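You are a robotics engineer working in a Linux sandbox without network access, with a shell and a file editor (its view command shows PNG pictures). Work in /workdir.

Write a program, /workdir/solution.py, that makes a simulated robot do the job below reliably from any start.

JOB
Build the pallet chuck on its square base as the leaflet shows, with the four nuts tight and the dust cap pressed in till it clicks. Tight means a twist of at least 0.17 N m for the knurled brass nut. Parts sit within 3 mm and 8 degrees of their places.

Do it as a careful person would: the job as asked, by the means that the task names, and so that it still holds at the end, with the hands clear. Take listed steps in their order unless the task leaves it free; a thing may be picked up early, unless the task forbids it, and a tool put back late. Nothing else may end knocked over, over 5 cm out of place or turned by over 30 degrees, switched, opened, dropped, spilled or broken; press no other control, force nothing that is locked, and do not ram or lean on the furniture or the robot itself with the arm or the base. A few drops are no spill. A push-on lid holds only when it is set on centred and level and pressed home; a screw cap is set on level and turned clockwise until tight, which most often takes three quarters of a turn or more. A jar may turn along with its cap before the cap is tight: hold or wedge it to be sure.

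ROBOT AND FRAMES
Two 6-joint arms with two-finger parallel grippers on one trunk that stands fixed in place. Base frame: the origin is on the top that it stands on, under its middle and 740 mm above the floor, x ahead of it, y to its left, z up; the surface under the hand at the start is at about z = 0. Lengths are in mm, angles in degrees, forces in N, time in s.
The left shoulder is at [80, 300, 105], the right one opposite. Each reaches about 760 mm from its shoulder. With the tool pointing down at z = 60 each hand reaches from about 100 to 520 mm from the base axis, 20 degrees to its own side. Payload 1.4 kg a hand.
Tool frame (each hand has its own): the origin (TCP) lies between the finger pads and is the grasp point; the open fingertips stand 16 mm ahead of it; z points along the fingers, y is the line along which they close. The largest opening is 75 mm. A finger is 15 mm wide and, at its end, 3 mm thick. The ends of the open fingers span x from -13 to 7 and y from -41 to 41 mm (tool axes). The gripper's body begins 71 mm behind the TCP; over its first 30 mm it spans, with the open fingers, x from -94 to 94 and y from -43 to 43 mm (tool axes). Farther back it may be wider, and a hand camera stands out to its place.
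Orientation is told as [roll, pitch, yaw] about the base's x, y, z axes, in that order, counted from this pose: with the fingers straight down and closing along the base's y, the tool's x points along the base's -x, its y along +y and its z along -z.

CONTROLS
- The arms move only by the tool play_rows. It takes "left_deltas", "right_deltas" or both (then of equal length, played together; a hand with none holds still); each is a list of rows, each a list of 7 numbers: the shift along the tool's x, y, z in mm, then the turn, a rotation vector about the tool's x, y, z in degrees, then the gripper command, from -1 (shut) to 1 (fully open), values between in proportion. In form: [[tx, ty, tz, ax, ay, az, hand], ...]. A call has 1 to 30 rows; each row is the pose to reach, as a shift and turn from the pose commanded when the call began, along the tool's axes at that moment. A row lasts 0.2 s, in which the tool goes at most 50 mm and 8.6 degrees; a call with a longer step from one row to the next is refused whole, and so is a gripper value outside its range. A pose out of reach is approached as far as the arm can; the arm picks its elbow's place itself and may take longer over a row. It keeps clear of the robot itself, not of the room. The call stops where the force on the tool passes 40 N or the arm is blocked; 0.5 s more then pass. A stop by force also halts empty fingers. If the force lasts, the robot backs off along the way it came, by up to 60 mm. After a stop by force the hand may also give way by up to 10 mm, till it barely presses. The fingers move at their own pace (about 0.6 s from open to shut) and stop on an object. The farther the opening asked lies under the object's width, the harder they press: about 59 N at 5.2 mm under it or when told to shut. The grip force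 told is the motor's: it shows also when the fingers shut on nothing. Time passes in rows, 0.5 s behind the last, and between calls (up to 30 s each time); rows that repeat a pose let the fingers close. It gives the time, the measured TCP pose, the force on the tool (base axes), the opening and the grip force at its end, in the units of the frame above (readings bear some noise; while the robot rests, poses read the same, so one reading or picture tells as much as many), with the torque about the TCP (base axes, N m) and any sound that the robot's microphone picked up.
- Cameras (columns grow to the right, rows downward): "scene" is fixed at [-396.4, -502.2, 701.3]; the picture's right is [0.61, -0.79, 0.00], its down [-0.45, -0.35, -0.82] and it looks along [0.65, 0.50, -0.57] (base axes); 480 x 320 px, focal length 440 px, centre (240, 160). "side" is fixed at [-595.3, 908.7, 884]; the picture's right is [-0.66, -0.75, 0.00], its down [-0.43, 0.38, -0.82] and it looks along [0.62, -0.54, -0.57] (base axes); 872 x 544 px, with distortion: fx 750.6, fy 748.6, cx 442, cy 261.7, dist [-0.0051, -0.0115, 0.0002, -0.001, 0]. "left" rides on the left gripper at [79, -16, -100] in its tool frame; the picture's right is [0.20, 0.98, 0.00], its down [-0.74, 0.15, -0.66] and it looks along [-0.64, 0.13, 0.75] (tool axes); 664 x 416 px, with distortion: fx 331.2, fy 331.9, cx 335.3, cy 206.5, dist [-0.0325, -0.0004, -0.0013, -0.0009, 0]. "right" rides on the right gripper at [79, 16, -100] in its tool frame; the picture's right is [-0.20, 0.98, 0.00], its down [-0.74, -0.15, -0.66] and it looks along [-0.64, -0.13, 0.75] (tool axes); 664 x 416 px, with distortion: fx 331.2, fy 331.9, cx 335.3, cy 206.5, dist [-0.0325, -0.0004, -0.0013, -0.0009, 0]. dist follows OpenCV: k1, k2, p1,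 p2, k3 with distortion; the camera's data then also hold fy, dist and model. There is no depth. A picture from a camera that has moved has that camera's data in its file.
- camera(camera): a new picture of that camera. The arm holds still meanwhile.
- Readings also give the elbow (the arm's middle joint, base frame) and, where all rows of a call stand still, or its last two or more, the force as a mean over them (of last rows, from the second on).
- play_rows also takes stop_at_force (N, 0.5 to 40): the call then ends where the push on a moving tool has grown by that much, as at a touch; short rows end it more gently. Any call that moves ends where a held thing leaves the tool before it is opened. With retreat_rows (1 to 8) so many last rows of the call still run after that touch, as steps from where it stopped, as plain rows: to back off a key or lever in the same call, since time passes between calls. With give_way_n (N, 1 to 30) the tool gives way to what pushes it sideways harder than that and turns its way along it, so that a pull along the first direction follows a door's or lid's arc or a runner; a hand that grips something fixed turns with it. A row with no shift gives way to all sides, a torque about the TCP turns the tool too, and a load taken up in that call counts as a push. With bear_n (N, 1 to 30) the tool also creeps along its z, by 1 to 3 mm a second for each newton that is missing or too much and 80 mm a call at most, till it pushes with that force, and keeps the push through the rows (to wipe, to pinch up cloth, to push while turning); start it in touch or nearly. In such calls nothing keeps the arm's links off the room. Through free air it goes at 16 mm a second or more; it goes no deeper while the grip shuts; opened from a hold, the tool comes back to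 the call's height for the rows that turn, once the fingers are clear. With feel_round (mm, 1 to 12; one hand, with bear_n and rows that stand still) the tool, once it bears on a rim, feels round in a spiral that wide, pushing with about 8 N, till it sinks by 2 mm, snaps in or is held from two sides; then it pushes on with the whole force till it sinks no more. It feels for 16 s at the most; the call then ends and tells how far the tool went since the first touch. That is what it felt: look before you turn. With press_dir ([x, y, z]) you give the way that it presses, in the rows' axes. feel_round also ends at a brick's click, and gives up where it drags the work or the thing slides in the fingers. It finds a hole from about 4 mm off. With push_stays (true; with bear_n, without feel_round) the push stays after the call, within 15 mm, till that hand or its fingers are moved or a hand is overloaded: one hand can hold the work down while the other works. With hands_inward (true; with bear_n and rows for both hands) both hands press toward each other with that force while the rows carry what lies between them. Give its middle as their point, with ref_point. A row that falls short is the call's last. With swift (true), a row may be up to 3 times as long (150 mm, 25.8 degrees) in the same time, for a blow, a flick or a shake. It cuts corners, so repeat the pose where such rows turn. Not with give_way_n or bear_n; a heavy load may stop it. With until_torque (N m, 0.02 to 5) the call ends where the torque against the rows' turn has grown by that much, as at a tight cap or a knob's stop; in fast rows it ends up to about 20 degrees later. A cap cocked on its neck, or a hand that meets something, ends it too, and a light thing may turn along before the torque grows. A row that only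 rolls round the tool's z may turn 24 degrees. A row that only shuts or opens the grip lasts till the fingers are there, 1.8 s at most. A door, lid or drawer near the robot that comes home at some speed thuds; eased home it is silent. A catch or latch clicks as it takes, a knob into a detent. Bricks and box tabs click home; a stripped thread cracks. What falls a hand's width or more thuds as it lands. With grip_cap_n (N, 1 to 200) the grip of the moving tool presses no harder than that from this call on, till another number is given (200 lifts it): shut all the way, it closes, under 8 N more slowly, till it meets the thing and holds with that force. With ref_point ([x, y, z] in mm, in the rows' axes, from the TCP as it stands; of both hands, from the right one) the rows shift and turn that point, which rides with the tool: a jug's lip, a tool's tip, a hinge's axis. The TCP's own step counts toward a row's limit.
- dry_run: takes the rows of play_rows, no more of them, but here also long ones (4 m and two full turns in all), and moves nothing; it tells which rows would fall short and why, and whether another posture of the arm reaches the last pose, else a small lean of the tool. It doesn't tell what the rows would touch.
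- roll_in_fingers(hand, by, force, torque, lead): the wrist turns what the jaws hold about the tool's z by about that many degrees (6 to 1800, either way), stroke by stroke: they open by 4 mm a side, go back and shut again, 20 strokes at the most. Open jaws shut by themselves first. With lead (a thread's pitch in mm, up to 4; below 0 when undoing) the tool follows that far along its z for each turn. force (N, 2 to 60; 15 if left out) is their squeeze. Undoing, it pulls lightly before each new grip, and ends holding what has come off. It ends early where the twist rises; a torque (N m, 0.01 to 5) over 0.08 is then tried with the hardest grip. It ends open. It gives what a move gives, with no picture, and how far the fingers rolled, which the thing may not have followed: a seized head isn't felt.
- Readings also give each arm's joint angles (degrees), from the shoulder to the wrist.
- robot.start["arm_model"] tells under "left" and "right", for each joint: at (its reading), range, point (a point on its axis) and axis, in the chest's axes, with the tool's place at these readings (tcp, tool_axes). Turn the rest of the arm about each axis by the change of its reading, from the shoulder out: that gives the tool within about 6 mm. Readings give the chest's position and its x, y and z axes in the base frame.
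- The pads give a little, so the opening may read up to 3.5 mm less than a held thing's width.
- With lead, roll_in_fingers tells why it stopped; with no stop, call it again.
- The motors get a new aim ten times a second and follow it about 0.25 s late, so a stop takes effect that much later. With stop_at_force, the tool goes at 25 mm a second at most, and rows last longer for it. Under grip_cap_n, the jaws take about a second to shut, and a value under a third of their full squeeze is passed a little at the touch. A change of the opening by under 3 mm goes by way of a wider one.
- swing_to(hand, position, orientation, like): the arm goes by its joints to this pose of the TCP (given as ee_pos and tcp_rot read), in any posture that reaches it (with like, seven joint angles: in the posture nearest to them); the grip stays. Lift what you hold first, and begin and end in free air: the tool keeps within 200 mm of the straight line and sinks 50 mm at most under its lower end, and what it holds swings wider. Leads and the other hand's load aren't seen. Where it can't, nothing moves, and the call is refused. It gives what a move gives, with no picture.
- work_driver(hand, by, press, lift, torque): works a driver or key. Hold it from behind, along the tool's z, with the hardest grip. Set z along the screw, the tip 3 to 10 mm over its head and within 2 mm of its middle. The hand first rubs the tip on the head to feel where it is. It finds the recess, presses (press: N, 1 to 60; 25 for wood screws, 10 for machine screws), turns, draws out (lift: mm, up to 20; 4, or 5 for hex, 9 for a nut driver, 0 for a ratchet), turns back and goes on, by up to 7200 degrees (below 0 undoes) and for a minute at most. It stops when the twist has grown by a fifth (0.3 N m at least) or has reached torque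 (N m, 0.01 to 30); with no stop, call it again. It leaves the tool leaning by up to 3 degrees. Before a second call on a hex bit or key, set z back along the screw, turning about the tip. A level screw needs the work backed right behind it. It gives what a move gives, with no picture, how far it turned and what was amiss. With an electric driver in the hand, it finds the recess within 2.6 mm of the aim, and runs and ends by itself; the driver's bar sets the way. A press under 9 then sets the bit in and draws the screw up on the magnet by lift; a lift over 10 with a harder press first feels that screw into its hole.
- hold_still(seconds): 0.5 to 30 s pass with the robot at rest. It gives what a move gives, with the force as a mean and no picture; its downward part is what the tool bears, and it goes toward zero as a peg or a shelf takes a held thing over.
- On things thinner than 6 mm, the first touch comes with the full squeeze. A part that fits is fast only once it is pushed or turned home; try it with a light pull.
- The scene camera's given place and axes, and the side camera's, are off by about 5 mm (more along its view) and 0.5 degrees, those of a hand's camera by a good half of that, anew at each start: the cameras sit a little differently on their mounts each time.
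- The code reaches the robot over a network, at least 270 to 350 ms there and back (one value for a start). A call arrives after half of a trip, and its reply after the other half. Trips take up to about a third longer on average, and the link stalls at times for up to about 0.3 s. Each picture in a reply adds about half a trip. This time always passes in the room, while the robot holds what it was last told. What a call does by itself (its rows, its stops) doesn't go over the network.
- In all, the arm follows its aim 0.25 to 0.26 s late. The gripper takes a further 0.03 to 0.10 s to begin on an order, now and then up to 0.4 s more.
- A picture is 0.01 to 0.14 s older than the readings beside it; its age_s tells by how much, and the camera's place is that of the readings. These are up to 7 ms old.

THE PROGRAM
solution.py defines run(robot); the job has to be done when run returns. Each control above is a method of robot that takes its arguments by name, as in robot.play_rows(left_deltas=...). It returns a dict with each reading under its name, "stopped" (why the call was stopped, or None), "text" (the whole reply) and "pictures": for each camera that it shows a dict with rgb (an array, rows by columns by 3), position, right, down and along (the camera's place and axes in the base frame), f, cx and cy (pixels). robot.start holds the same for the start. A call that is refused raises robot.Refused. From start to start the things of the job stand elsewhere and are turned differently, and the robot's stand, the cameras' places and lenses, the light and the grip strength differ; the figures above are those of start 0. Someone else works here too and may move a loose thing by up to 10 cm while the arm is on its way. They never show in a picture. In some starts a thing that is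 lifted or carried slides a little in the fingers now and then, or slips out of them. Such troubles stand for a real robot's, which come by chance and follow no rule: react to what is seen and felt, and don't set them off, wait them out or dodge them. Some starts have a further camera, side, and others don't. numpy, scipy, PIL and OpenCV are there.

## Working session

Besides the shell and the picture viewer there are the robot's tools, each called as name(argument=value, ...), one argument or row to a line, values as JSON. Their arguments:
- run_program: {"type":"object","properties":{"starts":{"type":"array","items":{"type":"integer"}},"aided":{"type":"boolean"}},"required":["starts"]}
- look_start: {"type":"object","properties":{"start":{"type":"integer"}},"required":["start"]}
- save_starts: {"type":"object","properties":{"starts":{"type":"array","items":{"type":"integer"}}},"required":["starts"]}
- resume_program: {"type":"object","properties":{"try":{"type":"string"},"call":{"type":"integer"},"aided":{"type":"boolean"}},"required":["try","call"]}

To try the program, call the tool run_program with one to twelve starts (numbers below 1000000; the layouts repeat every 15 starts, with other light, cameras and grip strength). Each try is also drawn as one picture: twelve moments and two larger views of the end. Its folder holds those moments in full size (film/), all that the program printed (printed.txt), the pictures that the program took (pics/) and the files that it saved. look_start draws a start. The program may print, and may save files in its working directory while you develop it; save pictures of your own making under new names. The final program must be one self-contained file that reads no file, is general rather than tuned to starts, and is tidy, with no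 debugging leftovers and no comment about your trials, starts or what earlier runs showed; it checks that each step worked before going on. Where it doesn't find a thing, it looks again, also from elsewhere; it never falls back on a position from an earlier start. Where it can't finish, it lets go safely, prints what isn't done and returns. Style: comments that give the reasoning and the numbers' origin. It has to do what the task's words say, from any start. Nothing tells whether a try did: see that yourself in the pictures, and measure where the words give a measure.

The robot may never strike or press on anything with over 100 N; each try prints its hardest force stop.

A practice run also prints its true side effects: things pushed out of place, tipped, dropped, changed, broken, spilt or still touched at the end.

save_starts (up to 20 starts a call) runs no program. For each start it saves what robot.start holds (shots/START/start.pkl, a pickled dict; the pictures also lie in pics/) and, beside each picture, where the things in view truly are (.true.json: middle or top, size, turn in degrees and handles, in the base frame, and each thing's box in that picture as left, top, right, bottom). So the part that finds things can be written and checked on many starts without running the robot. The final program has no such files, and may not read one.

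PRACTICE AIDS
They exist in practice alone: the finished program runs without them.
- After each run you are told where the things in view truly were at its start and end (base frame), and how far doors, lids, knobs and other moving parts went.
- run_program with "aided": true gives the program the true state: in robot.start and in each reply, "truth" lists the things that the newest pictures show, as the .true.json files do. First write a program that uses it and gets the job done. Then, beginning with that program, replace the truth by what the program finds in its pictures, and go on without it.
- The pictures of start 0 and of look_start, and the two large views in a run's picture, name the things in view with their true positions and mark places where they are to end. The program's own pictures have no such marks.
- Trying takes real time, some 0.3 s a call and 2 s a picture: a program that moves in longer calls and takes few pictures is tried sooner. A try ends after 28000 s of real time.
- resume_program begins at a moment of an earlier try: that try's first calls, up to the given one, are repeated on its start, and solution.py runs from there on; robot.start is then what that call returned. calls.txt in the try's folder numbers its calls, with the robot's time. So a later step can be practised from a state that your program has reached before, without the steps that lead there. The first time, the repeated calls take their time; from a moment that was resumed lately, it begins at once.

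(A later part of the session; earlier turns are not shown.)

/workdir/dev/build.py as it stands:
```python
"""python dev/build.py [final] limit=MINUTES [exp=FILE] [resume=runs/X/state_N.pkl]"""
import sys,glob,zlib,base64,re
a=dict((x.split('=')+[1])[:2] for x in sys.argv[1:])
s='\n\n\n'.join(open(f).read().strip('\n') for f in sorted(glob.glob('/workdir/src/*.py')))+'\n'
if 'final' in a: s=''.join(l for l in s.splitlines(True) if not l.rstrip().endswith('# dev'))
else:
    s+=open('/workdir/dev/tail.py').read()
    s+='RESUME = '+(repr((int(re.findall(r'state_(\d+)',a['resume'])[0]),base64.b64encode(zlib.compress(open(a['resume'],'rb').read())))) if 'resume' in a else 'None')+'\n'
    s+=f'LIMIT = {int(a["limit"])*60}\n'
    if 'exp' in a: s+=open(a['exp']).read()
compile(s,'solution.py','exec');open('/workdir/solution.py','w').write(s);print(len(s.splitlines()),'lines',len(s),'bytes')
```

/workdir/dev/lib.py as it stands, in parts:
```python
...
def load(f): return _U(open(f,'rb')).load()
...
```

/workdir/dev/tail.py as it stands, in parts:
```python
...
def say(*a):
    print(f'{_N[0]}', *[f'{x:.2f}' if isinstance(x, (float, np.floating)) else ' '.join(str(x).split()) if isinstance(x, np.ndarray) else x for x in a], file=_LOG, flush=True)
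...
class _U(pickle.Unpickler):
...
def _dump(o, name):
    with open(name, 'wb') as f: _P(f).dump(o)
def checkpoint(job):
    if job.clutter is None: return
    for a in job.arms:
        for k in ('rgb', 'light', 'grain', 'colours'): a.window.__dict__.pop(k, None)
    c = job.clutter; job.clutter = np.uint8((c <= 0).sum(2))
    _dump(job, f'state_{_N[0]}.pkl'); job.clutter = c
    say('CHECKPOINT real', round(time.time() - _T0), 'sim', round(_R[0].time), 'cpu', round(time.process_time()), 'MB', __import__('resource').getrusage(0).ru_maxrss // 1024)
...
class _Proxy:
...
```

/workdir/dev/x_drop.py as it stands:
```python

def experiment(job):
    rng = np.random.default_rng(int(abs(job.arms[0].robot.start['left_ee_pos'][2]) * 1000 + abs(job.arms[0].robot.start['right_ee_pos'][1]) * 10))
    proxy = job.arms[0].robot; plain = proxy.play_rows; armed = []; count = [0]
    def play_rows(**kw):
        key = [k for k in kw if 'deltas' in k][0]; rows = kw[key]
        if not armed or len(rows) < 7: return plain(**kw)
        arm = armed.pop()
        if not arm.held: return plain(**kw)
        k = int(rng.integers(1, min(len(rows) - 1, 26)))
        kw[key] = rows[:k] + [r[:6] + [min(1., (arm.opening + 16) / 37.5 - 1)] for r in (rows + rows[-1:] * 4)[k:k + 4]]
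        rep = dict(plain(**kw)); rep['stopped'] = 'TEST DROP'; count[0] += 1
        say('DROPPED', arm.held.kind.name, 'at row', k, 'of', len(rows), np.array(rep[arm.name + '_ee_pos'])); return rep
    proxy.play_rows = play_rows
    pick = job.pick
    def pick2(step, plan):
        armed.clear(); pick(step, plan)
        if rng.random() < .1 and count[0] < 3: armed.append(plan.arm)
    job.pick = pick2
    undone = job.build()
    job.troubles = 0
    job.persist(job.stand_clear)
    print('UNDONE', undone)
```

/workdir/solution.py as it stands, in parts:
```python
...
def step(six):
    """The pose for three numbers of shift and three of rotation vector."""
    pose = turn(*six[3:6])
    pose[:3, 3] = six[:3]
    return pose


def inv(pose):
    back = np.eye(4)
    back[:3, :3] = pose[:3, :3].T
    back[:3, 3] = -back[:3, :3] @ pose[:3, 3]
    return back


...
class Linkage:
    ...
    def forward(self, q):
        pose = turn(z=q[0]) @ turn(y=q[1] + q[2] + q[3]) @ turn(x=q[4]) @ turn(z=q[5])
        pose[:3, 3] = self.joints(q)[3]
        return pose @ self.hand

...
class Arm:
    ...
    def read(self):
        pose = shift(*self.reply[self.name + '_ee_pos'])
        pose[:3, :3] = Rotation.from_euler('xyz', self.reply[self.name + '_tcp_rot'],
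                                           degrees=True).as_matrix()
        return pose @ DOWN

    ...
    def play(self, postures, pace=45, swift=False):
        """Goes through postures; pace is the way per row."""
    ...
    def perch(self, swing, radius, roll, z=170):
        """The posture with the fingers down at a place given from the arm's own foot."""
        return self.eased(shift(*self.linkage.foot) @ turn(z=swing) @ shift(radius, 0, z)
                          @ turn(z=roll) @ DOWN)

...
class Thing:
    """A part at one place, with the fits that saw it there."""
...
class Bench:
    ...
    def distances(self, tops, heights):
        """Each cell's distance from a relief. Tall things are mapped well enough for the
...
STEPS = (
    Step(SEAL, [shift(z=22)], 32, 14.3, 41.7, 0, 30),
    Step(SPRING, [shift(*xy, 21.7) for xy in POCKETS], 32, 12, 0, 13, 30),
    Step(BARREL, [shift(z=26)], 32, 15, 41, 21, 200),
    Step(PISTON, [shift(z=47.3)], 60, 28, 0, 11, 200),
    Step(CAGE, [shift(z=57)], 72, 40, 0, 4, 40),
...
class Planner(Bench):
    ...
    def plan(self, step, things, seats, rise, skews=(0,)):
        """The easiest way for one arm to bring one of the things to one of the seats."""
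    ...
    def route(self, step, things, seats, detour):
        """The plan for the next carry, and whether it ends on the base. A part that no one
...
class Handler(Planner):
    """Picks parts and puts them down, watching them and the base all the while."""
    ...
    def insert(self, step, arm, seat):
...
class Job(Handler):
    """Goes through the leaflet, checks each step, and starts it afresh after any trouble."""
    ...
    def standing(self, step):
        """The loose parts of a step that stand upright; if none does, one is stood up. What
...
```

run_program(
  starts=[90,91,92,93,94,95,96,97,98,99,100,101],
)

```text
start 90: the program ran to its end; ended at 108 s after 54 calls; force stops 0; side effects: none; picture: runs/024_start90/film.png
truly, at the start (base frame, mm): square chuck base middle [332.0, 98.0, 41.0], turned -91.0 degrees; yellow die spring middle [188.0, 47.0, 13.0], turned -55.0 degrees; yellow die spring middle [77.0, 147.0, 13.0], turned -102.0 degrees; yellow die spring middle [117.0, 111.0, 13.0], turned -55.0 degrees; yellow die spring middle [359.0, 386.0, 13.0], turned -73.0 degrees; yellow die spring middle [470.0, 451.0, 13.0], turned -109.0 degrees; yellow die spring middle [455.0, 87.0, 13.0], turned -1.0 degrees; red seal middle [181.0, 436.0, 14.0], turned -92.0 degrees; chuck barrel middle [433.0, 233.0, 17.0], turned -95.0 degrees; steel piston middle [468.0, 378.0, 13.0], turned -98.0 degrees; brass ball cage middle [402.0, 556.0, 9.0], turned -68.0 degrees; teal chuck cover middle [422.0, -79.0, 13.0], turned -96.0 degrees; steel key block middle [144.0, 4.0, 14.0], turned 21.0 degrees; steel key block middle [229.0, -130.0, 14.0], turned -128.0 degrees; steel key block middle [181.0, -208.0, 14.0], turned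 63.0 degrees; steel key block middle [305.0, -119.0, 14.0], turned 90.0 degrees
truly, at the end (base frame, mm): square chuck base middle [332.0, 98.0, 41.0], turned -91.0 degrees; yellow die spring middle [188.0, 47.0, 13.0], turned -55.0 degrees; yellow die spring middle [77.0, 147.0, 13.0], turned -102.0 degrees; yellow die spring middle [117.0, 111.0, 13.0], turned -55.0 degrees; yellow die spring middle [359.0, 386.0, 13.0], turned -73.0 degrees; yellow die spring middle [470.0, 451.0, 13.0], turned -109.0 degrees; yellow die spring middle [455.0, 87.0, 13.0], turned -1.0 degrees; red seal middle [181.0, 436.0, 14.0], turned -92.0 degrees; chuck barrel middle [433.0, 233.0, 17.0], turned -95.0 degrees; steel piston middle [468.0, 378.0, 13.0], turned -98.0 degrees; brass ball cage middle [402.0, 556.0, 9.0], turned -68.0 degrees; teal chuck cover middle [422.0, -79.0, 13.0], turned -96.0 degrees; steel key block middle [144.0, 4.0, 14.0], turned 21.0 degrees; steel key block middle [229.0, -130.0, 14.0], turned -128.0 degrees; steel key block middle [181.0, -208.0, 14.0], turned 63.0 degrees; steel key block middle [305.0, -119.0, 14.0], turned 90.0 degrees
ckpoint
    _dump(job, f'state_{_N[0]}.pkl'); job.clutter = c
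    ~~~~~^^^^^^^^^^^^^^^^^^^^^^^^^^^
  File "solution.py", line 2090, in _dump
    with open(name, 'wb') as f: _P(f).dump(o)
                                ~~~~~~~~~~^^^
AttributeError: Can't get local object 'experiment.<locals>.pick2'

start 91: the program ran to its end; ended at 110 s after 54 calls; force stops 0; side effects: none; picture: runs/024_start91/film.png
truly, at the start (base frame, mm): square chuck base middle [343.0, 50.0, 41.0], turned -90.0 degrees; yellow die spring middle [397.0, 155.0, 13.0], turned 163.0 degrees; yellow die spring middle [333.0, -79.0, 13.0], turned 66.0 degrees; yellow die spring middle [191.0, 302.0, 13.0], turned 164.0 degrees; yellow die spring middle [205.0, 61.0, 13.0], turned -20.0 degrees; yellow die spring middle [191.0, 101.0, 13.0], turned 168.0 degrees; yellow die spring middle [354.0, 425.0, 13.0], turned -21.0 degrees; red seal middle [248.0, 397.0, 14.0], turned -92.0 degrees; chuck barrel middle [395.0, 254.0, 17.0], turned 3.0 degrees; steel piston middle [558.0, 360.0, 13.0], turned -177.0 degrees; brass ball cage middle [444.0, 418.0, 9.0], turned -27.0 degrees; teal chuck cover middle [427.0, -117.0, 13.0], turned -91.0 degrees; steel key block middle [241.0, -229.0, 14.0], turned 172.0 degrees; steel key block middle [167.0, -292.0, 14.0], turned 133.0 degrees; steel key block middle [154.0, -164.0, 14.0], turned -79.0 degrees; steel key block middle [171.0, 1.0, 14.0], turned 32.0 degrees
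truly, at the end (base frame, mm): square chuck base middle [343.0, 50.0, 41.0], turned -90.0 degrees; yellow die spring middle [397.0, 155.0, 13.0], turned 163.0 degrees; yellow die spring middle [333.0, -79.0, 13.0], turned 66.0 degrees; yellow die spring middle [191.0, 302.0, 13.0], turned 164.0 degrees; yellow die spring middle [205.0, 61.0, 13.0], turned -20.0 degrees; yellow die spring middle [191.0, 101.0, 13.0], turned 168.0 degrees; yellow die spring middle [354.0, 425.0, 13.0], turned -21.0 degrees; red seal middle [248.0, 397.0, 14.0], turned -92.0 degrees; chuck barrel middle [395.0, 254.0, 17.0], turned 3.0 degrees; steel piston middle [558.0, 360.0, 13.0], turned -177.0 degrees; brass ball cage middle [444.0, 418.0, 9.0], turned -27.0 degrees; teal chuck cover middle [427.0, -117.0, 13.0], turned -91.0 degrees; steel key block middle [241.0, -229.0, 14.0], turned 172.0 degrees; steel key block middle [167.0, -292.0, 14.0], turned 133.0 degrees; steel key block middle [154.0, -164.0, 14.0], turned -79.0 degrees; steel key block middle [171.0, 1.0, 14.0], turned 32.0 degrees
ckpoint
    _dump(job, f'state_{_N[0]}.pkl'); job.clutter = c
    ~~~~~^^^^^^^^^^^^^^^^^^^^^^^^^^^
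  File "solution.py", line 2090, in _dump
    with open(name, 'wb') as f: _P(f).dump(o)
                                ~~~~~~~~~~^^^
AttributeError: Can't get local object 'experiment.<locals>.pick2'

start 92: the program ran to its end; ended at 108 s after 54 calls; force stops 0; side effects: none; picture: runs/024_start92/film.png
truly, at the start (base frame, mm): square chuck base middle [309.0, 73.0, 41.0], turned -87.0 degrees; yellow die spring middle [334.0, 530.0, 13.0], turned -168.0 degrees; yellow die spring middle [253.0, 403.0, 13.0], turned -15.0 degrees; yellow die spring middle [254.0, -170.0, 13.0], turned 127.0 degrees; yellow die spring middle [203.0, 347.0, 13.0], turned 149.0 degrees; yellow die spring middle [207.0, 78.0, 13.0], turned 115.0 degrees; yellow die spring middle [247.0, -58.0, 13.0], turned 145.0 degrees; red seal middle [348.0, 402.0, 14.0], turned -87.0 degrees; chuck barrel middle [412.0, 259.0, 17.0], turned -158.0 degrees; steel piston middle [476.0, 403.0, 13.0], turned -138.0 degrees; brass ball cage middle [179.0, 256.0, 9.0], turned -31.0 degrees; teal chuck cover middle [423.0, -118.0, 13.0], turned 88.0 degrees; steel key block middle [450.0, -19.0, 14.0], turned 128.0 degrees; steel key block middle [315.0, -30.0, 14.0], turned 149.0 degrees; steel key block middle [304.0, -99.0, 14.0], turned 39.0 degrees; steel key block middle [308.0, -344.0, 14.0], turned -66.0 degrees
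truly, at the end (base frame, mm): square chuck base middle [309.0, 73.0, 41.0], turned -87.0 degrees; yellow die spring middle [334.0, 530.0, 13.0], turned -168.0 degrees; yellow die spring middle [253.0, 403.0, 13.0], turned -15.0 degrees; yellow die spring middle [254.0, -170.0, 13.0], turned 127.0 degrees; yellow die spring middle [203.0, 347.0, 13.0], turned 149.0 degrees; yellow die spring middle [207.0, 78.0, 13.0], turned 115.0 degrees; yellow die spring middle [247.0, -58.0, 13.0], turned 145.0 degrees; red seal middle [348.0, 402.0, 14.0], turned -87.0 degrees; chuck barrel middle [412.0, 259.0, 17.0], turned -158.0 degrees; steel piston middle [476.0, 403.0, 13.0], turned -138.0 degrees; brass ball cage middle [179.0, 256.0, 9.0], turned -31.0 degrees; teal chuck cover middle [423.0, -118.0, 13.0], turned 88.0 degrees; steel key block middle [450.0, -19.0, 14.0], turned 128.0 degrees; steel key block middle [315.0, -30.0, 14.0], turned 149.0 degrees; steel key block middle [304.0, -99.0, 14.0], turned 39.0 degrees; steel key block middle [308.0, -344.0, 14.0], turned -66.0 degrees
ckpoint
    _dump(job, f'state_{_N[0]}.pkl'); job.clutter = c
    ~~~~~^^^^^^^^^^^^^^^^^^^^^^^^^^^
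  File "solution.py", line 2090, in _dump
    with open(name, 'wb') as f: _P(f).dump(o)
                                ~~~~~~~~~~^^^
AttributeError: Can't get local object 'experiment.<locals>.pick2'

start 93: the program ran to its end; ended at 110 s after 54 calls; force stops 0; side effects: none; picture: runs/024_start93/film.png
truly, at the start (base frame, mm): square chuck base middle [274.0, -49.0, 41.0], turned 89.0 degrees; yellow die spring middle [158.0, 39.0, 13.0], turned 137.0 degrees; yellow die spring middle [291.0, 42.0, 13.0], turned -135.0 degrees; yellow die spring middle [381.0, -14.0, 13.0], turned 23.0 degrees; yellow die spring middle [417.0, -54.0, 13.0], turned -116.0 degrees; red seal middle [238.0, 280.0, 14.0], turned -114.0 degrees; chuck barrel middle [486.0, 321.0, 17.0], turned 174.0 degrees; steel piston middle [446.0, 109.0, 13.0], turned -75.0 degrees; brass ball cage middle [384.0, 290.0, 9.0], turned -69.0 degrees; teal chuck cover middle [443.0, -175.0, 13.0], turned 90.0 degrees; steel key block middle [265.0, -245.0, 14.0], turned 24.0 degrees; steel key block middle [278.0, -330.0, 14.0], turned 75.0 degrees; steel key block middle [340.0, -496.0, 14.0], turned 44.0 degrees; steel key block middle [470.0, -425.0, 14.0], turned 77.0 degrees; knurled brass nut middle [101.0, -39.0, 7.0], turned -108.0 degrees; knurled brass nut middle [281.0, -192.0, 7.0], turned -135.0 degrees
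truly, at the end (base frame, mm): square chuck base middle [274.0, -49.0, 41.0], turned 89.0 degrees; yellow die spring middle [158.0, 39.0, 13.0], turned 137.0 degrees; yellow die spring middle [433.0, 35.0, 13.0], turned 99.0 degrees; yellow die spring middle [291.0, 42.0, 13.0], turned -135.0 degrees; yellow die spring middle [381.0, -14.0, 13.0], turned 23.0 degrees; yellow die spring middle [417.0, -54.0, 13.0], turned -116.0 degrees; red seal middle [238.0, 280.0, 14.0], turned -114.0 degrees; chuck barrel middle [486.0, 321.0, 17.0], turned 174.0 degrees; steel piston middle [446.0, 109.0, 13.0], turned -75.0 degrees; brass ball cage middle [384.0, 290.0, 9.0], turned -69.0 degrees; teal chuck cover middle [443.0, -175.0, 13.0], turned 90.0 degrees; steel key block middle [265.0, -245.0, 14.0], turned 24.0 degrees; steel key block middle [278.0, -330.0, 14.0], turned 75.0 degrees; steel key block middle [340.0, -496.0, 14.0], turned 44.0 degrees; steel key block middle [470.0, -425.0, 14.0], turned 77.0 degrees; knurled brass nut middle [101.0, -39.0, 7.0], turned -108.0 degrees
ckpoint
    _dump(job, f'state_{_N[0]}.pkl'); job.clutter = c
    ~~~~~^^^^^^^^^^^^^^^^^^^^^^^^^^^
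  File "solution.py", line 2090, in _dump
    with open(name, 'wb') as f: _P(f).dump(o)
                                ~~~~~~~~~~^^^
AttributeError: Can't get local object 'experiment.<locals>.pick2'

start 94: the program ran to its end; ended at 202 s after 91 calls; force stops 0; side effects: none; picture: runs/024_start94/film.png
truly, at the start (base frame, mm): square chuck base middle [347.0, 25.0, 41.0], turned -91.0 degrees; yellow die spring middle [189.0, 153.0, 13.0], turned 38.0 degrees; yellow die spring middle [204.0, 29.0, 13.0], turned -113.0 degrees; yellow die spring middle [457.0, 304.0, 13.0], turned 96.0 degrees; yellow die spring middle [231.0, 118.0, 13.0], turned 79.0 degrees; yellow die spring middle [318.0, 319.0, 13.0], turned -42.0 degrees; yellow die spring middle [456.0, 127.0, 13.0], turned 16.0 degrees; red seal middle [224.0, 389.0, 14.0], turned -91.0 degrees; chuck barrel middle [424.0, 211.0, 17.0], turned -16.0 degrees; steel piston middle [239.0, 512.0, 13.0], turned 56.0 degrees; brass ball cage middle [400.0, 502.0, 9.0], turned -68.0 degrees; teal chuck cover middle [408.0, -132.0, 13.0], turned -89.0 degrees; steel key block middle [621.0, -305.0, 14.0], turned -30.0 degrees; steel key block middle [476.0, -327.0, 14.0], turned -72.0 degrees; steel key block middle [218.0, -251.0, 14.0], turned 65.0 degrees; steel key block middle [294.0, -154.0, 14.0], turned -28.0 degrees
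truly, at the end (base frame, mm): square chuck base middle [347.0, 25.0, 41.0], turned -91.0 degrees; yellow die spring middle [189.0, 153.0, 13.0], turned 38.0 degrees; yellow die spring middle [204.0, 29.0, 13.0], turned -113.0 degrees; yellow die spring middle [457.0, 304.0, 13.0], turned 96.0 degrees; yellow die spring middle [231.0, 118.0, 13.0], turned 79.0 degrees; yellow die spring middle [318.0, 319.0, 13.0], turned -42.0 degrees; yellow die spring middle [456.0, 127.0, 13.0], turned 16.0 degrees; red seal middle [224.0, 389.0, 14.0], turned -91.0 degrees; chuck barrel middle [424.0, 211.0, 17.0], turned -16.0 degrees; steel piston middle [239.0, 512.0, 13.0], turned 56.0 degrees; brass ball cage middle [400.0, 502.0, 9.0], turned -68.0 degrees; teal chuck cover middle [408.0, -132.0, 13.0], turned -89.0 degrees; steel key block middle [621.0, -305.0, 14.0], turned -30.0 degrees; steel key block middle [476.0, -327.0, 14.0], turned -72.0 degrees; steel key block middle [218.0, -251.0, 14.0], turned 65.0 degrees; steel key block middle [294.0, -154.0, 14.0], turned -28.0 degrees
ckpoint
    _dump(job, f'state_{_N[0]}.pkl'); job.clutter = c
    ~~~~~^^^^^^^^^^^^^^^^^^^^^^^^^^^
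  File "solution.py", line 2090, in _dump
    with open(name, 'wb') as f: _P(f).dump(o)
                                ~~~~~~~~~~^^^
AttributeError: Can't get local object 'experiment.<locals>.pick2'

start 95: the program ran to its end; ended at 111 s after 54 calls; force stops 0; side effects: none; picture: runs/024_start95/film.png
truly, at the start (base frame, mm): square chuck base middle [318.0, 128.0, 41.0], turned 3.0 degrees; yellow die spring middle [259.0, 414.0, 13.0], turned 156.0 degrees; yellow die spring middle [417.0, 130.0, 13.0], turned 34.0 degrees; yellow die spring middle [138.0, 224.0, 13.0], turned 75.0 degrees; yellow die spring middle [367.0, 348.0, 13.0], turned -162.0 degrees; yellow die spring middle [189.0, 333.0, 13.0], turned 20.0 degrees; yellow die spring middle [486.0, 405.0, 13.0], turned 135.0 degrees; red seal middle [378.0, 487.0, 14.0], turned -58.0 degrees; chuck barrel middle [386.0, 271.0, 17.0], turned -89.0 degrees; steel piston middle [580.0, 430.0, 13.0], turned 106.0 degrees; brass ball cage middle [162.0, 424.0, 9.0], turned 163.0 degrees; teal chuck cover middle [373.0, -44.0, 13.0], turned -172.0 degrees; steel key block middle [218.0, -122.0, 14.0], turned -137.0 degrees; steel key block middle [539.0, -141.0, 14.0], turned 50.0 degrees; steel key block middle [219.0, 151.0, 14.0], turned 38.0 degrees; steel key block middle [274.0, -221.0, 14.0], turned -137.0 degrees
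truly, at the end (base frame, mm): square chuck base middle [318.0, 128.0, 41.0], turned 3.0 degrees; yellow die spring middle [259.0, 414.0, 13.0], turned 156.0 degrees; yellow die spring middle [417.0, 130.0, 13.0], turned 34.0 degrees; yellow die spring middle [138.0, 224.0, 13.0], turned 75.0 degrees; yellow die spring middle [367.0, 348.0, 13.0], turned -162.0 degrees; yellow die spring middle [189.0, 333.0, 13.0], turned 20.0 degrees; yellow die spring middle [486.0, 405.0, 13.0], turned 135.0 degrees; red seal middle [378.0, 487.0, 14.0], turned -58.0 degrees; chuck barrel middle [386.0, 271.0, 17.0], turned -89.0 degrees; steel piston middle [580.0, 430.0, 13.0], turned 106.0 degrees; brass ball cage middle [162.0, 424.0, 9.0], turned 163.0 degrees; teal chuck cover middle [373.0, -44.0, 13.0], turned -172.0 degrees; steel key block middle [218.0, -122.0, 14.0], turned -137.0 degrees; steel key block middle [539.0, -141.0, 14.0], turned 50.0 degrees; steel key block middle [219.0, 151.0, 14.0], turned 38.0 degrees; steel key block middle [274.0, -221.0, 14.0], turned -137.0 degrees
ckpoint
    _dump(job, f'state_{_N[0]}.pkl'); job.clutter = c
    ~~~~~^^^^^^^^^^^^^^^^^^^^^^^^^^^
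  File "solution.py", line 2090, in _dump
    with open(name, 'wb') as f: _P(f).dump(o)
                                ~~~~~~~~~~^^^
AttributeError: Can't get local object 'experiment.<locals>.pick2'

start 96: the program ran to its end; ended at 106 s after 54 calls; force stops 0; side effects: none; picture: runs/024_start96/film.png
truly, at the start (base frame, mm): square chuck base middle [262.0, 91.0, 41.0], turned 10.0 degrees; yellow die spring middle [295.0, 544.0, 13.0], turned -172.0 degrees; yellow die spring middle [388.0, 140.0, 13.0], turned -101.0 degrees; yellow die spring middle [485.0, 127.0, 13.0], turned 132.0 degrees; yellow die spring middle [455.0, 7.0, 13.0], turned 139.0 degrees; yellow die spring middle [347.0, 290.0, 13.0], turned -7.0 degrees; yellow die spring middle [214.0, 299.0, 13.0], turned 121.0 degrees; red seal middle [199.0, 434.0, 14.0], turned -91.0 degrees; chuck barrel middle [438.0, 309.0, 17.0], turned 154.0 degrees; steel piston middle [507.0, 522.0, 13.0], turned -24.0 degrees; brass ball cage middle [396.0, 510.0, 9.0], turned -75.0 degrees; teal chuck cover middle [325.0, -87.0, 13.0], turned -102.0 degrees; steel key block middle [220.0, -147.0, 14.0], turned 74.0 degrees; steel key block middle [424.0, -75.0, 14.0], turned -91.0 degrees; steel key block middle [131.0, -229.0, 14.0], turned 133.0 degrees; steel key block middle [160.0, -176.0, 14.0], turned 34.0 degrees
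truly, at the end (base frame, mm): square chuck base middle [262.0, 91.0, 41.0], turned 10.0 degrees; yellow die spring middle [295.0, 544.0, 13.0], turned -172.0 degrees; yellow die spring middle [388.0, 140.0, 13.0], turned -101.0 degrees; yellow die spring middle [485.0, 127.0, 13.0], turned 132.0 degrees; yellow die spring middle [455.0, 7.0, 13.0], turned 139.0 degrees; yellow die spring middle [347.0, 290.0, 13.0], turned -7.0 degrees; yellow die spring middle [214.0, 299.0, 13.0], turned 121.0 degrees; red seal middle [199.0, 434.0, 14.0], turned -91.0 degrees; chuck barrel middle [438.0, 309.0, 17.0], turned 154.0 degrees; steel piston middle [507.0, 522.0, 13.0], turned -24.0 degrees; brass ball cage middle [396.0, 510.0, 9.0], turned -75.0 degrees; teal chuck cover middle [325.0, -87.0, 13.0], turned -102.0 degrees; steel key block middle [220.0, -147.0, 14.0], turned 74.0 degrees; steel key block middle [424.0, -75.0, 14.0], turned -91.0 degrees; steel key block middle [131.0, -229.0, 14.0], turned 133.0 degrees; steel key block middle [160.0, -176.0, 14.0], turned 34.0 degrees
ckpoint
    _dump(job, f'state_{_N[0]}.pkl'); job.clutter = c
    ~~~~~^^^^^^^^^^^^^^^^^^^^^^^^^^^
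  File "solution.py", line 2090, in _dump
    with open(name, 'wb') as f: _P(f).dump(o)
                                ~~~~~~~~~~^^^
AttributeError: Can't get local object 'experiment.<locals>.pick2'

start 97: the program ran to its end; ended at 116 s after 54 calls; force stops 0; side effects: none; picture: runs/024_start97/film.png
truly, at the start (base frame, mm): square chuck base middle [412.0, -245.0, 41.0], turned 13.0 degrees; yellow die spring middle [397.0, 69.0, 13.0], turned 136.0 degrees; yellow die spring middle [457.0, 83.0, 13.0], turned 120.0 degrees; yellow die spring middle [516.0, -22.0, 13.0], turned -162.0 degrees; yellow die spring middle [414.0, -120.0, 13.0], turned 115.0 degrees; yellow die spring middle [290.0, -263.0, 13.0], turned -145.0 degrees; yellow die spring middle [270.0, 83.0, 13.0], turned 7.0 degrees; red seal middle [170.0, 79.0, 14.0], turned -93.0 degrees; chuck barrel middle [416.0, -39.0, 17.0], turned -84.0 degrees; steel piston middle [161.0, -198.0, 13.0], turned -165.0 degrees; brass ball cage middle [41.0, -105.0, 9.0], turned 111.0 degrees; teal chuck cover middle [416.0, -421.0, 13.0], turned -91.0 degrees; steel key block middle [294.0, -623.0, 14.0], turned -14.0 degrees; steel key block middle [226.0, -454.0, 14.0], turned -88.0 degrees; steel key block middle [275.0, -415.0, 14.0], turned 138.0 degrees; steel key block middle [293.0, -479.0, 14.0], turned -69.0 degrees
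truly, at the end (base frame, mm): square chuck base middle [412.0, -245.0, 41.0], turned 13.0 degrees; yellow die spring middle [397.0, 69.0, 13.0], turned 136.0 degrees; yellow die spring middle [457.0, 83.0, 13.0], turned 120.0 degrees; yellow die spring middle [516.0, -22.0, 13.0], turned -162.0 degrees; yellow die spring middle [414.0, -120.0, 13.0], turned 115.0 degrees; yellow die spring middle [290.0, -263.0, 13.0], turned -145.0 degrees; yellow die spring middle [270.0, 83.0, 13.0], turned 7.0 degrees; red seal middle [170.0, 79.0, 14.0], turned -93.0 degrees; chuck barrel middle [416.0, -39.0, 17.0], turned -84.0 degrees; steel piston middle [161.0, -198.0, 13.0], turned -165.0 degrees; brass ball cage middle [41.0, -105.0, 9.0], turned 111.0 degrees; teal chuck cover middle [416.0, -421.0, 13.0], turned -91.0 degrees; steel key block middle [294.0, -623.0, 14.0], turned -14.0 degrees; steel key block middle [226.0, -454.0, 14.0], turned -88.0 degrees; steel key block middle [275.0, -415.0, 14.0], turned 138.0 degrees; steel key block middle [293.0, -479.0, 14.0], turned -69.0 degrees
ckpoint
    _dump(job, f'state_{_N[0]}.pkl'); job.clutter = c
    ~~~~~^^^^^^^^^^^^^^^^^^^^^^^^^^^
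  File "solution.py", line 2090, in _dump
    with open(name, 'wb') as f: _P(f).dump(o)
                                ~~~~~~~~~~^^^
AttributeError: Can't get local object 'experiment.<locals>.pick2'

start 98: the program ran to its end; ended at 112 s after 54 calls; force stops 0; side effects: none; picture: runs/024_start98/film.png
truly, at the start (base frame, mm): square chuck base middle [380.0, 65.0, 41.0], turned 89.0 degrees; yellow die spring middle [259.0, 21.0, 13.0], turned -49.0 degrees; yellow die spring middle [99.0, 155.0, 13.0], turned 38.0 degrees; yellow die spring middle [184.0, 285.0, 13.0], turned 112.0 degrees; yellow die spring middle [495.0, 58.0, 13.0], turned -76.0 degrees; yellow die spring middle [211.0, 13.0, 13.0], turned -148.0 degrees; yellow die spring middle [181.0, 198.0, 13.0], turned 142.0 degrees; red seal middle [265.0, 407.0, 14.0], turned -105.0 degrees; chuck barrel middle [408.0, 224.0, 17.0], turned -162.0 degrees; steel piston middle [422.0, 352.0, 13.0], turned 12.0 degrees; brass ball cage middle [370.0, 436.0, 9.0], turned 108.0 degrees; teal chuck cover middle [437.0, -91.0, 13.0], turned -92.0 degrees; steel key block middle [347.0, -371.0, 14.0], turned 145.0 degrees; steel key block middle [244.0, -231.0, 14.0], turned 91.0 degrees; steel key block middle [524.0, -228.0, 14.0], turned 178.0 degrees; steel key block middle [115.0, -178.0, 14.0], turned 7.0 degrees
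truly, at the end (base frame, mm): square chuck base middle [380.0, 65.0, 41.0], turned 89.0 degrees; yellow die spring middle [259.0, 21.0, 13.0], turned -49.0 degrees; yellow die spring middle [99.0, 155.0, 13.0], turned 38.0 degrees; yellow die spring middle [184.0, 285.0, 13.0], turned 112.0 degrees; yellow die spring middle [495.0, 58.0, 13.0], turned -76.0 degrees; yellow die spring middle [211.0, 13.0, 13.0], turned -148.0 degrees; yellow die spring middle [181.0, 198.0, 13.0], turned 142.0 degrees; red seal middle [265.0, 407.0, 14.0], turned -105.0 degrees; chuck barrel middle [408.0, 224.0, 17.0], turned -162.0 degrees; steel piston middle [422.0, 352.0, 13.0], turned 12.0 degrees; brass ball cage middle [370.0, 436.0, 9.0], turned 108.0 degrees; teal chuck cover middle [437.0, -91.0, 13.0], turned -92.0 degrees; steel key block middle [347.0, -371.0, 14.0], turned 145.0 degrees; steel key block middle [244.0, -231.0, 14.0], turned 91.0 degrees; steel key block middle [524.0, -228.0, 14.0], turned 178.0 degrees; steel key block middle [115.0, -178.0, 14.0], turned 7.0 degrees
ckpoint
    _dump(job, f'state_{_N[0]}.pkl'); job.clutter = c
    ~~~~~^^^^^^^^^^^^^^^^^^^^^^^^^^^
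  File "solution.py", line 2090, in _dump
    with open(name, 'wb') as f: _P(f).dump(o)
                                ~~~~~~~~~~^^^
AttributeError: Can't get local object 'experiment.<locals>.pick2'

start 99: the program ran to its end; ended at 113 s after 54 calls; force stops 0; side effects: none; picture: runs/024_start99/film.png
truly, at the start (base frame, mm): square chuck base middle [335.0, -156.0, 41.0], turned -89.0 degrees; yellow die spring middle [193.0, -39.0, 13.0], turned 33.0 degrees; yellow die spring middle [187.0, 65.0, 13.0], turned -178.0 degrees; yellow die spring middle [210.0, -230.0, 13.0], turned -169.0 degrees; yellow die spring middle [137.0, -94.0, 13.0], turned 169.0 degrees; yellow die spring middle [173.0, 0.0, 13.0], turned 39.0 degrees; yellow die spring middle [205.0, 263.0, 13.0], turned 40.0 degrees; red seal middle [288.0, 163.0, 14.0], turned -72.0 degrees; chuck barrel middle [399.0, 6.0, 17.0], turned -135.0 degrees; steel piston middle [458.0, 177.0, 13.0], turned 4.0 degrees; brass ball cage middle [66.0, 101.0, 9.0], turned -4.0 degrees; teal chuck cover middle [427.0, -317.0, 13.0], turned -92.0 degrees; steel key block middle [91.0, -571.0, 14.0], turned 149.0 degrees; steel key block middle [289.0, -435.0, 14.0], turned 49.0 degrees; steel key block middle [295.0, -288.0, 14.0], turned -20.0 degrees; steel key block middle [171.0, -464.0, 14.0], turned -49.0 degrees
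truly, at the end (base frame, mm): square chuck base middle [335.0, -156.0, 41.0], turned -89.0 degrees; yellow die spring middle [193.0, -39.0, 13.0], turned 33.0 degrees; yellow die spring middle [187.0, 65.0, 13.0], turned -178.0 degrees; yellow die spring middle [210.0, -230.0, 13.0], turned -169.0 degrees; yellow die spring middle [137.0, -94.0, 13.0], turned 169.0 degrees; yellow die spring middle [173.0, 0.0, 13.0], turned 39.0 degrees; yellow die spring middle [205.0, 263.0, 13.0], turned 40.0 degrees; red seal middle [288.0, 163.0, 14.0], turned -72.0 degrees; chuck barrel middle [399.0, 6.0, 17.0], turned -135.0 degrees; steel piston middle [458.0, 177.0, 13.0], turned 4.0 degrees; brass ball cage middle [66.0, 101.0, 9.0], turned -4.0 degrees; teal chuck cover middle [427.0, -317.0, 13.0], turned -92.0 degrees; steel key block middle [91.0, -571.0, 14.0], turned 149.0 degrees; steel key block middle [289.0, -435.0, 14.0], turned 49.0 degrees; steel key block middle [295.0, -288.0, 14.0], turned -20.0 degrees; steel key block middle [171.0, -464.0, 14.0], turned -49.0 degrees
ckpoint
    _dump(job, f'state_{_N[0]}.pkl'); job.clutter = c
    ~~~~~^^^^^^^^^^^^^^^^^^^^^^^^^^^
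  File "solution.py", line 2090, in _dump
    with open(name, 'wb') as f: _P(f).dump(o)
                                ~~~~~~~~~~^^^
AttributeError: Can't get local object 'experiment.<locals>.pick2'

start 100: the program ran to its end; ended at 110 s after 54 calls; force stops 0; side effects: none; picture: runs/024_start100/film.png
truly, at the start (base frame, mm): square chuck base middle [372.0, 151.0, 41.0], turned -94.0 degrees; yellow die spring middle [529.0, 417.0, 13.0], turned -1.0 degrees; yellow die spring middle [173.0, 356.0, 13.0], turned 146.0 degrees; yellow die spring middle [302.0, -28.0, 13.0], turned -92.0 degrees; yellow die spring middle [488.0, 163.0, 13.0], turned -144.0 degrees; yellow die spring middle [342.0, 266.0, 13.0], turned 16.0 degrees; yellow die spring middle [481.0, 239.0, 13.0], turned 161.0 degrees; red seal middle [297.0, 509.0, 14.0], turned -122.0 degrees; chuck barrel middle [179.0, 148.0, 17.0], turned 36.0 degrees; steel piston middle [443.0, 317.0, 13.0], turned 4.0 degrees; brass ball cage middle [521.0, 480.0, 9.0], turned -64.0 degrees; teal chuck cover middle [421.0, -19.0, 13.0], turned -178.0 degrees; steel key block middle [215.0, -107.0, 14.0], turned 31.0 degrees; steel key block middle [478.0, -184.0, 14.0], turned 163.0 degrees; steel key block middle [241.0, -199.0, 14.0], turned -91.0 degrees; steel key block middle [196.0, -256.0, 14.0], turned -57.0 degrees
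truly, at the end (base frame, mm): square chuck base middle [372.0, 151.0, 41.0], turned -94.0 degrees; yellow die spring middle [529.0, 417.0, 13.0], turned -1.0 degrees; yellow die spring middle [173.0, 356.0, 13.0], turned 146.0 degrees; yellow die spring middle [302.0, -28.0, 13.0], turned -92.0 degrees; yellow die spring middle [488.0, 163.0, 13.0], turned -144.0 degrees; yellow die spring middle [342.0, 266.0, 13.0], turned 16.0 degrees; yellow die spring middle [481.0, 239.0, 13.0], turned 161.0 degrees; red seal middle [297.0, 509.0, 14.0], turned -122.0 degrees; chuck barrel middle [179.0, 148.0, 17.0], turned 36.0 degrees; steel piston middle [443.0, 317.0, 13.0], turned 4.0 degrees; brass ball cage middle [521.0, 480.0, 9.0], turned -64.0 degrees; teal chuck cover middle [421.0, -19.0, 13.0], turned -178.0 degrees; steel key block middle [215.0, -107.0, 14.0], turned 31.0 degrees; steel key block middle [478.0, -184.0, 14.0], turned 163.0 degrees; steel key block middle [241.0, -199.0, 14.0], turned -91.0 degrees; steel key block middle [196.0, -256.0, 14.0], turned -57.0 degrees
ckpoint
    _dump(job, f'state_{_N[0]}.pkl'); job.clutter = c
    ~~~~~^^^^^^^^^^^^^^^^^^^^^^^^^^^
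  File "solution.py", line 2090, in _dump
    with open(name, 'wb') as f: _P(f).dump(o)
                                ~~~~~~~~~~^^^
AttributeError: Can't get local object 'experiment.<locals>.pick2'

start 101: the program ran to its end; ended at 119 s after 54 calls; force stops 0; side effects: none; picture: runs/024_start101/film.png
truly, at the start (base frame, mm): square chuck base middle [372.0, -168.0, 41.0], turned 179.0 degrees; yellow die spring middle [472.0, -62.0, 13.0], turned 14.0 degrees; yellow die spring middle [407.0, -37.0, 13.0], turned 175.0 degrees; yellow die spring middle [132.0, -54.0, 13.0], turned 104.0 degrees; yellow die spring middle [256.0, -135.0, 13.0], turned -116.0 degrees; yellow die spring middle [56.0, 64.0, 13.0], turned 107.0 degrees; red seal middle [266.0, 215.0, 14.0], turned -104.0 degrees; chuck barrel middle [176.0, -180.0, 17.0], turned -6.0 degrees; steel piston middle [424.0, 26.0, 13.0], turned -166.0 degrees; brass ball cage middle [514.0, 175.0, 9.0], turned 122.0 degrees; teal chuck cover middle [441.0, -334.0, 13.0], turned -88.0 degrees; steel key block middle [473.0, -604.0, 14.0], turned -76.0 degrees; steel key block middle [146.0, -275.0, 14.0], turned -99.0 degrees; steel key block middle [159.0, -377.0, 14.0], turned 177.0 degrees; steel key block middle [518.0, -506.0, 14.0], turned -98.0 degrees; knurled brass nut middle [336.0, -346.0, 7.0], turned 62.0 degrees
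truly, at the end (base frame, mm): square chuck base middle [372.0, -168.0, 41.0], turned 179.0 degrees; yellow die spring middle [472.0, -62.0, 13.0], turned 14.0 degrees; yellow die spring middle [407.0, -37.0, 13.0], turned 175.0 degrees; yellow die spring middle [347.0, 141.0, 13.0], turned -94.0 degrees; yellow die spring middle [132.0, -54.0, 13.0], turned 104.0 degrees; yellow die spring middle [256.0, -135.0, 13.0], turned -116.0 degrees; yellow die spring middle [56.0, 64.0, 13.0], turned 107.0 degrees; red seal middle [266.0, 215.0, 14.0], turned -104.0 degrees; chuck barrel middle [176.0, -180.0, 17.0], turned -6.0 degrees; steel piston middle [424.0, 26.0, 13.0], turned -166.0 degrees; brass ball cage middle [514.0, 175.0, 9.0], turned 122.0 degrees; teal chuck cover middle [441.0, -334.0, 13.0], turned -88.0 degrees; steel key block middle [473.0, -604.0, 14.0], turned -76.0 degrees; steel key block middle [146.0, -275.0, 14.0], turned -99.0 degrees; steel key block middle [159.0, -377.0, 14.0], turned 177.0 degrees; steel key block middle [518.0, -506.0, 14.0], turned -98.0 degrees
ckpoint
    _dump(job, f'state_{_N[0]}.pkl'); job.clutter = c
    ~~~~~^^^^^^^^^^^^^^^^^^^^^^^^^^^
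  File "solution.py", line 2090, in _dump
    with open(name, 'wb') as f: _P(f).dump(o)
                                ~~~~~~~~~~^^^
AttributeError: Can't get local object 'experiment.<locals>.pick2'
```

```bash
cd /workdir && export OMP_NUM_THREADS=1 OPENBLAS_NUM_THREADS=1 && python - <<'E'
s=open('dev/x_drop.py').read()
a=s.index('    pick = job.pick'); b=s.index('    undone = job.build()')
s=s[:a]+'''    pick = Handler.pick
    def pick2(self, step, plan):
        armed.clear(); pick(self, step, plan)
        if rng.random() < .1 and count[0] < 3: armed.append(plan.arm)
    Handler.pick = pick2
'''+s[b:]
open('dev/x_drop.py','w').write(s)
s=open('dev/tail.py').read()
s=s.replace("""    _dump(job, f'state_{_N[0]}.pkl'); job.clutter = c
""","""    try: _dump(job, f'state_{_N[0]}.pkl')
    except Exception as e: say('NO CHECKPOINT', e)
    job.clutter = c
""")
open('dev/tail.py','w').write(s)
E
python dev/build.py limit=85 exp=dev/x_drop.py
grep -h -E "SURVEY|AGAIN|SKIP" runs/024*/log.txt | cut -c1-90
mkdir -p tmp/t && cd tmp/t && cat > t.py <<'E'
import sys; sys.path.insert(0,'/workdir')
import solution as S, numpy as np, glob, io
from scipy.spatial.transform import Rotation
class Fake:
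    start={}
    class Refused(Exception): pass
    def play_rows(r,grip_cap_n,swift,**k):
        (h,rows),=k.items();h=h[:-7]
        assert len(rows)<=30 and all(len(x)==7 and -1<=x[6]<=1 for x in rows)
        T=cmd[h]=cmd[h]@S.step(rows[-1][:6])
        return {h+'_ee_pos':list(T[:3,3]),h+'_tcp_rot':Rotation.from_matrix((T@S.DOWN)[:3,:3]).as_euler('xyz',degrees=True),h+'_gripper_width':12,'stopped':None,'text':'','time':1}
p=S._Proxy(Fake());S._R.append(p)
f=sorted(glob.glob('/workdir/runs/023_start78/state_*.pkl'))[0]
job=S._U(open(f,'rb')).load();job.clutter=job.distances(6.*job.clutter,6*np.arange(50))
cmd={a.name:a.linkage.forward(a.aim) for a in job.arms}
p.start={'left_ee_pos':[1,2,113.4],'right_ee_pos':[1,-296.9,3]}
def pick(self,step,plan): plan.arm.held=S.Thing(step.kind,S.inv(plan.take))
S.Handler.pick=pick
def build(self):
    st=S.STEPS[7];plan,_=self.route(st,self.standing(st),st.seats,False);n=0
    for i in range(40):
        self.pick(st,plan);S.checkpoint(self)
        try: plan.arm.play([plan.arm.perch(40*(-1)**i,300,0)])
        except S.Trouble as e: print(i,e);cmd[plan.arm.name]=plan.arm.linkage.forward(plan.arm.aim)
    return []
S.Job.build=build;S.Job.stand_clear=lambda s:None
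S.experiment(job)
E
python t.py; grep -E "DROP|NO CHECK" log.txt
```

```text
2155 lines 111189 bytes
54 SURVEY [8, 5] missing [] [('bas', 378, 151, 13), ('cov', 421, -19, 7), ('bar', 179, 148
54 SURVEY [4, 7] missing [] [('bas', 374, -174, 11), ('spr', 257, -135, 10), ('spr', 133, 
54 SURVEY [7, 5] missing [] [('bas', 339, 98, 12), ('spr', 189, 48, 10), ('bar', 434, 233,
54 SURVEY [6, 5] missing [] [('bas', 350, 49, 11), ('bar', 396, 253, 8), ('cov', 426, -118
54 SURVEY [5, 5] missing [] [('bas', 315, 74, 10), ('cov', 422, -118, 8), ('bar', 411, 259
54 SURVEY [5, 6] missing [] [('bas', 268, -49, 11), ('cov', 443, -175, 9), ('sea', 238, 28
54 AGAIN ['key block']
91 SURVEY [6, 6] missing [] [('bas', 353, 25, 12), ('bar', 424, 211, 9), ('nut', 236, -304
54 SURVEY [8, 4] missing [] [('bas', 319, 135, 12), ('bar', 388, 272, 11), ('nut', 255, -1
54 SURVEY [7, 5] missing [] [('bas', 261, 97, 12), ('cov', 324, -87, 9), ('nut', 272, -209
54 SURVEY [4, 6] missing [] [('bas', 411, -240, 10), ('bar', 416, -41, 10), ('cov', 417, -
54 SURVEY [6, 6] missing [] [('bas', 373, 65, 12), ('bar', 408, 223, 8), ('cov', 437, -91,
54 SURVEY [4, 7] missing [] [('bas', 342, -156, 11), ('bar', 399, 6, 7), ('sea', 287, 162,
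8 the right arm stopped: TEST DROP
14 the right arm stopped: TEST DROP
19 the right arm stopped: TEST DROP
UNDONE []
9 DROPPED key block at row 4 of 11 [ 344.8 -206.3 169.9]
15 DROPPED key block at row 7 of 11 [ 290.2 -108.3 170. ]
20 DROPPED key block at row 9 of 11 [ 292.7 -490.3 169.8]
```

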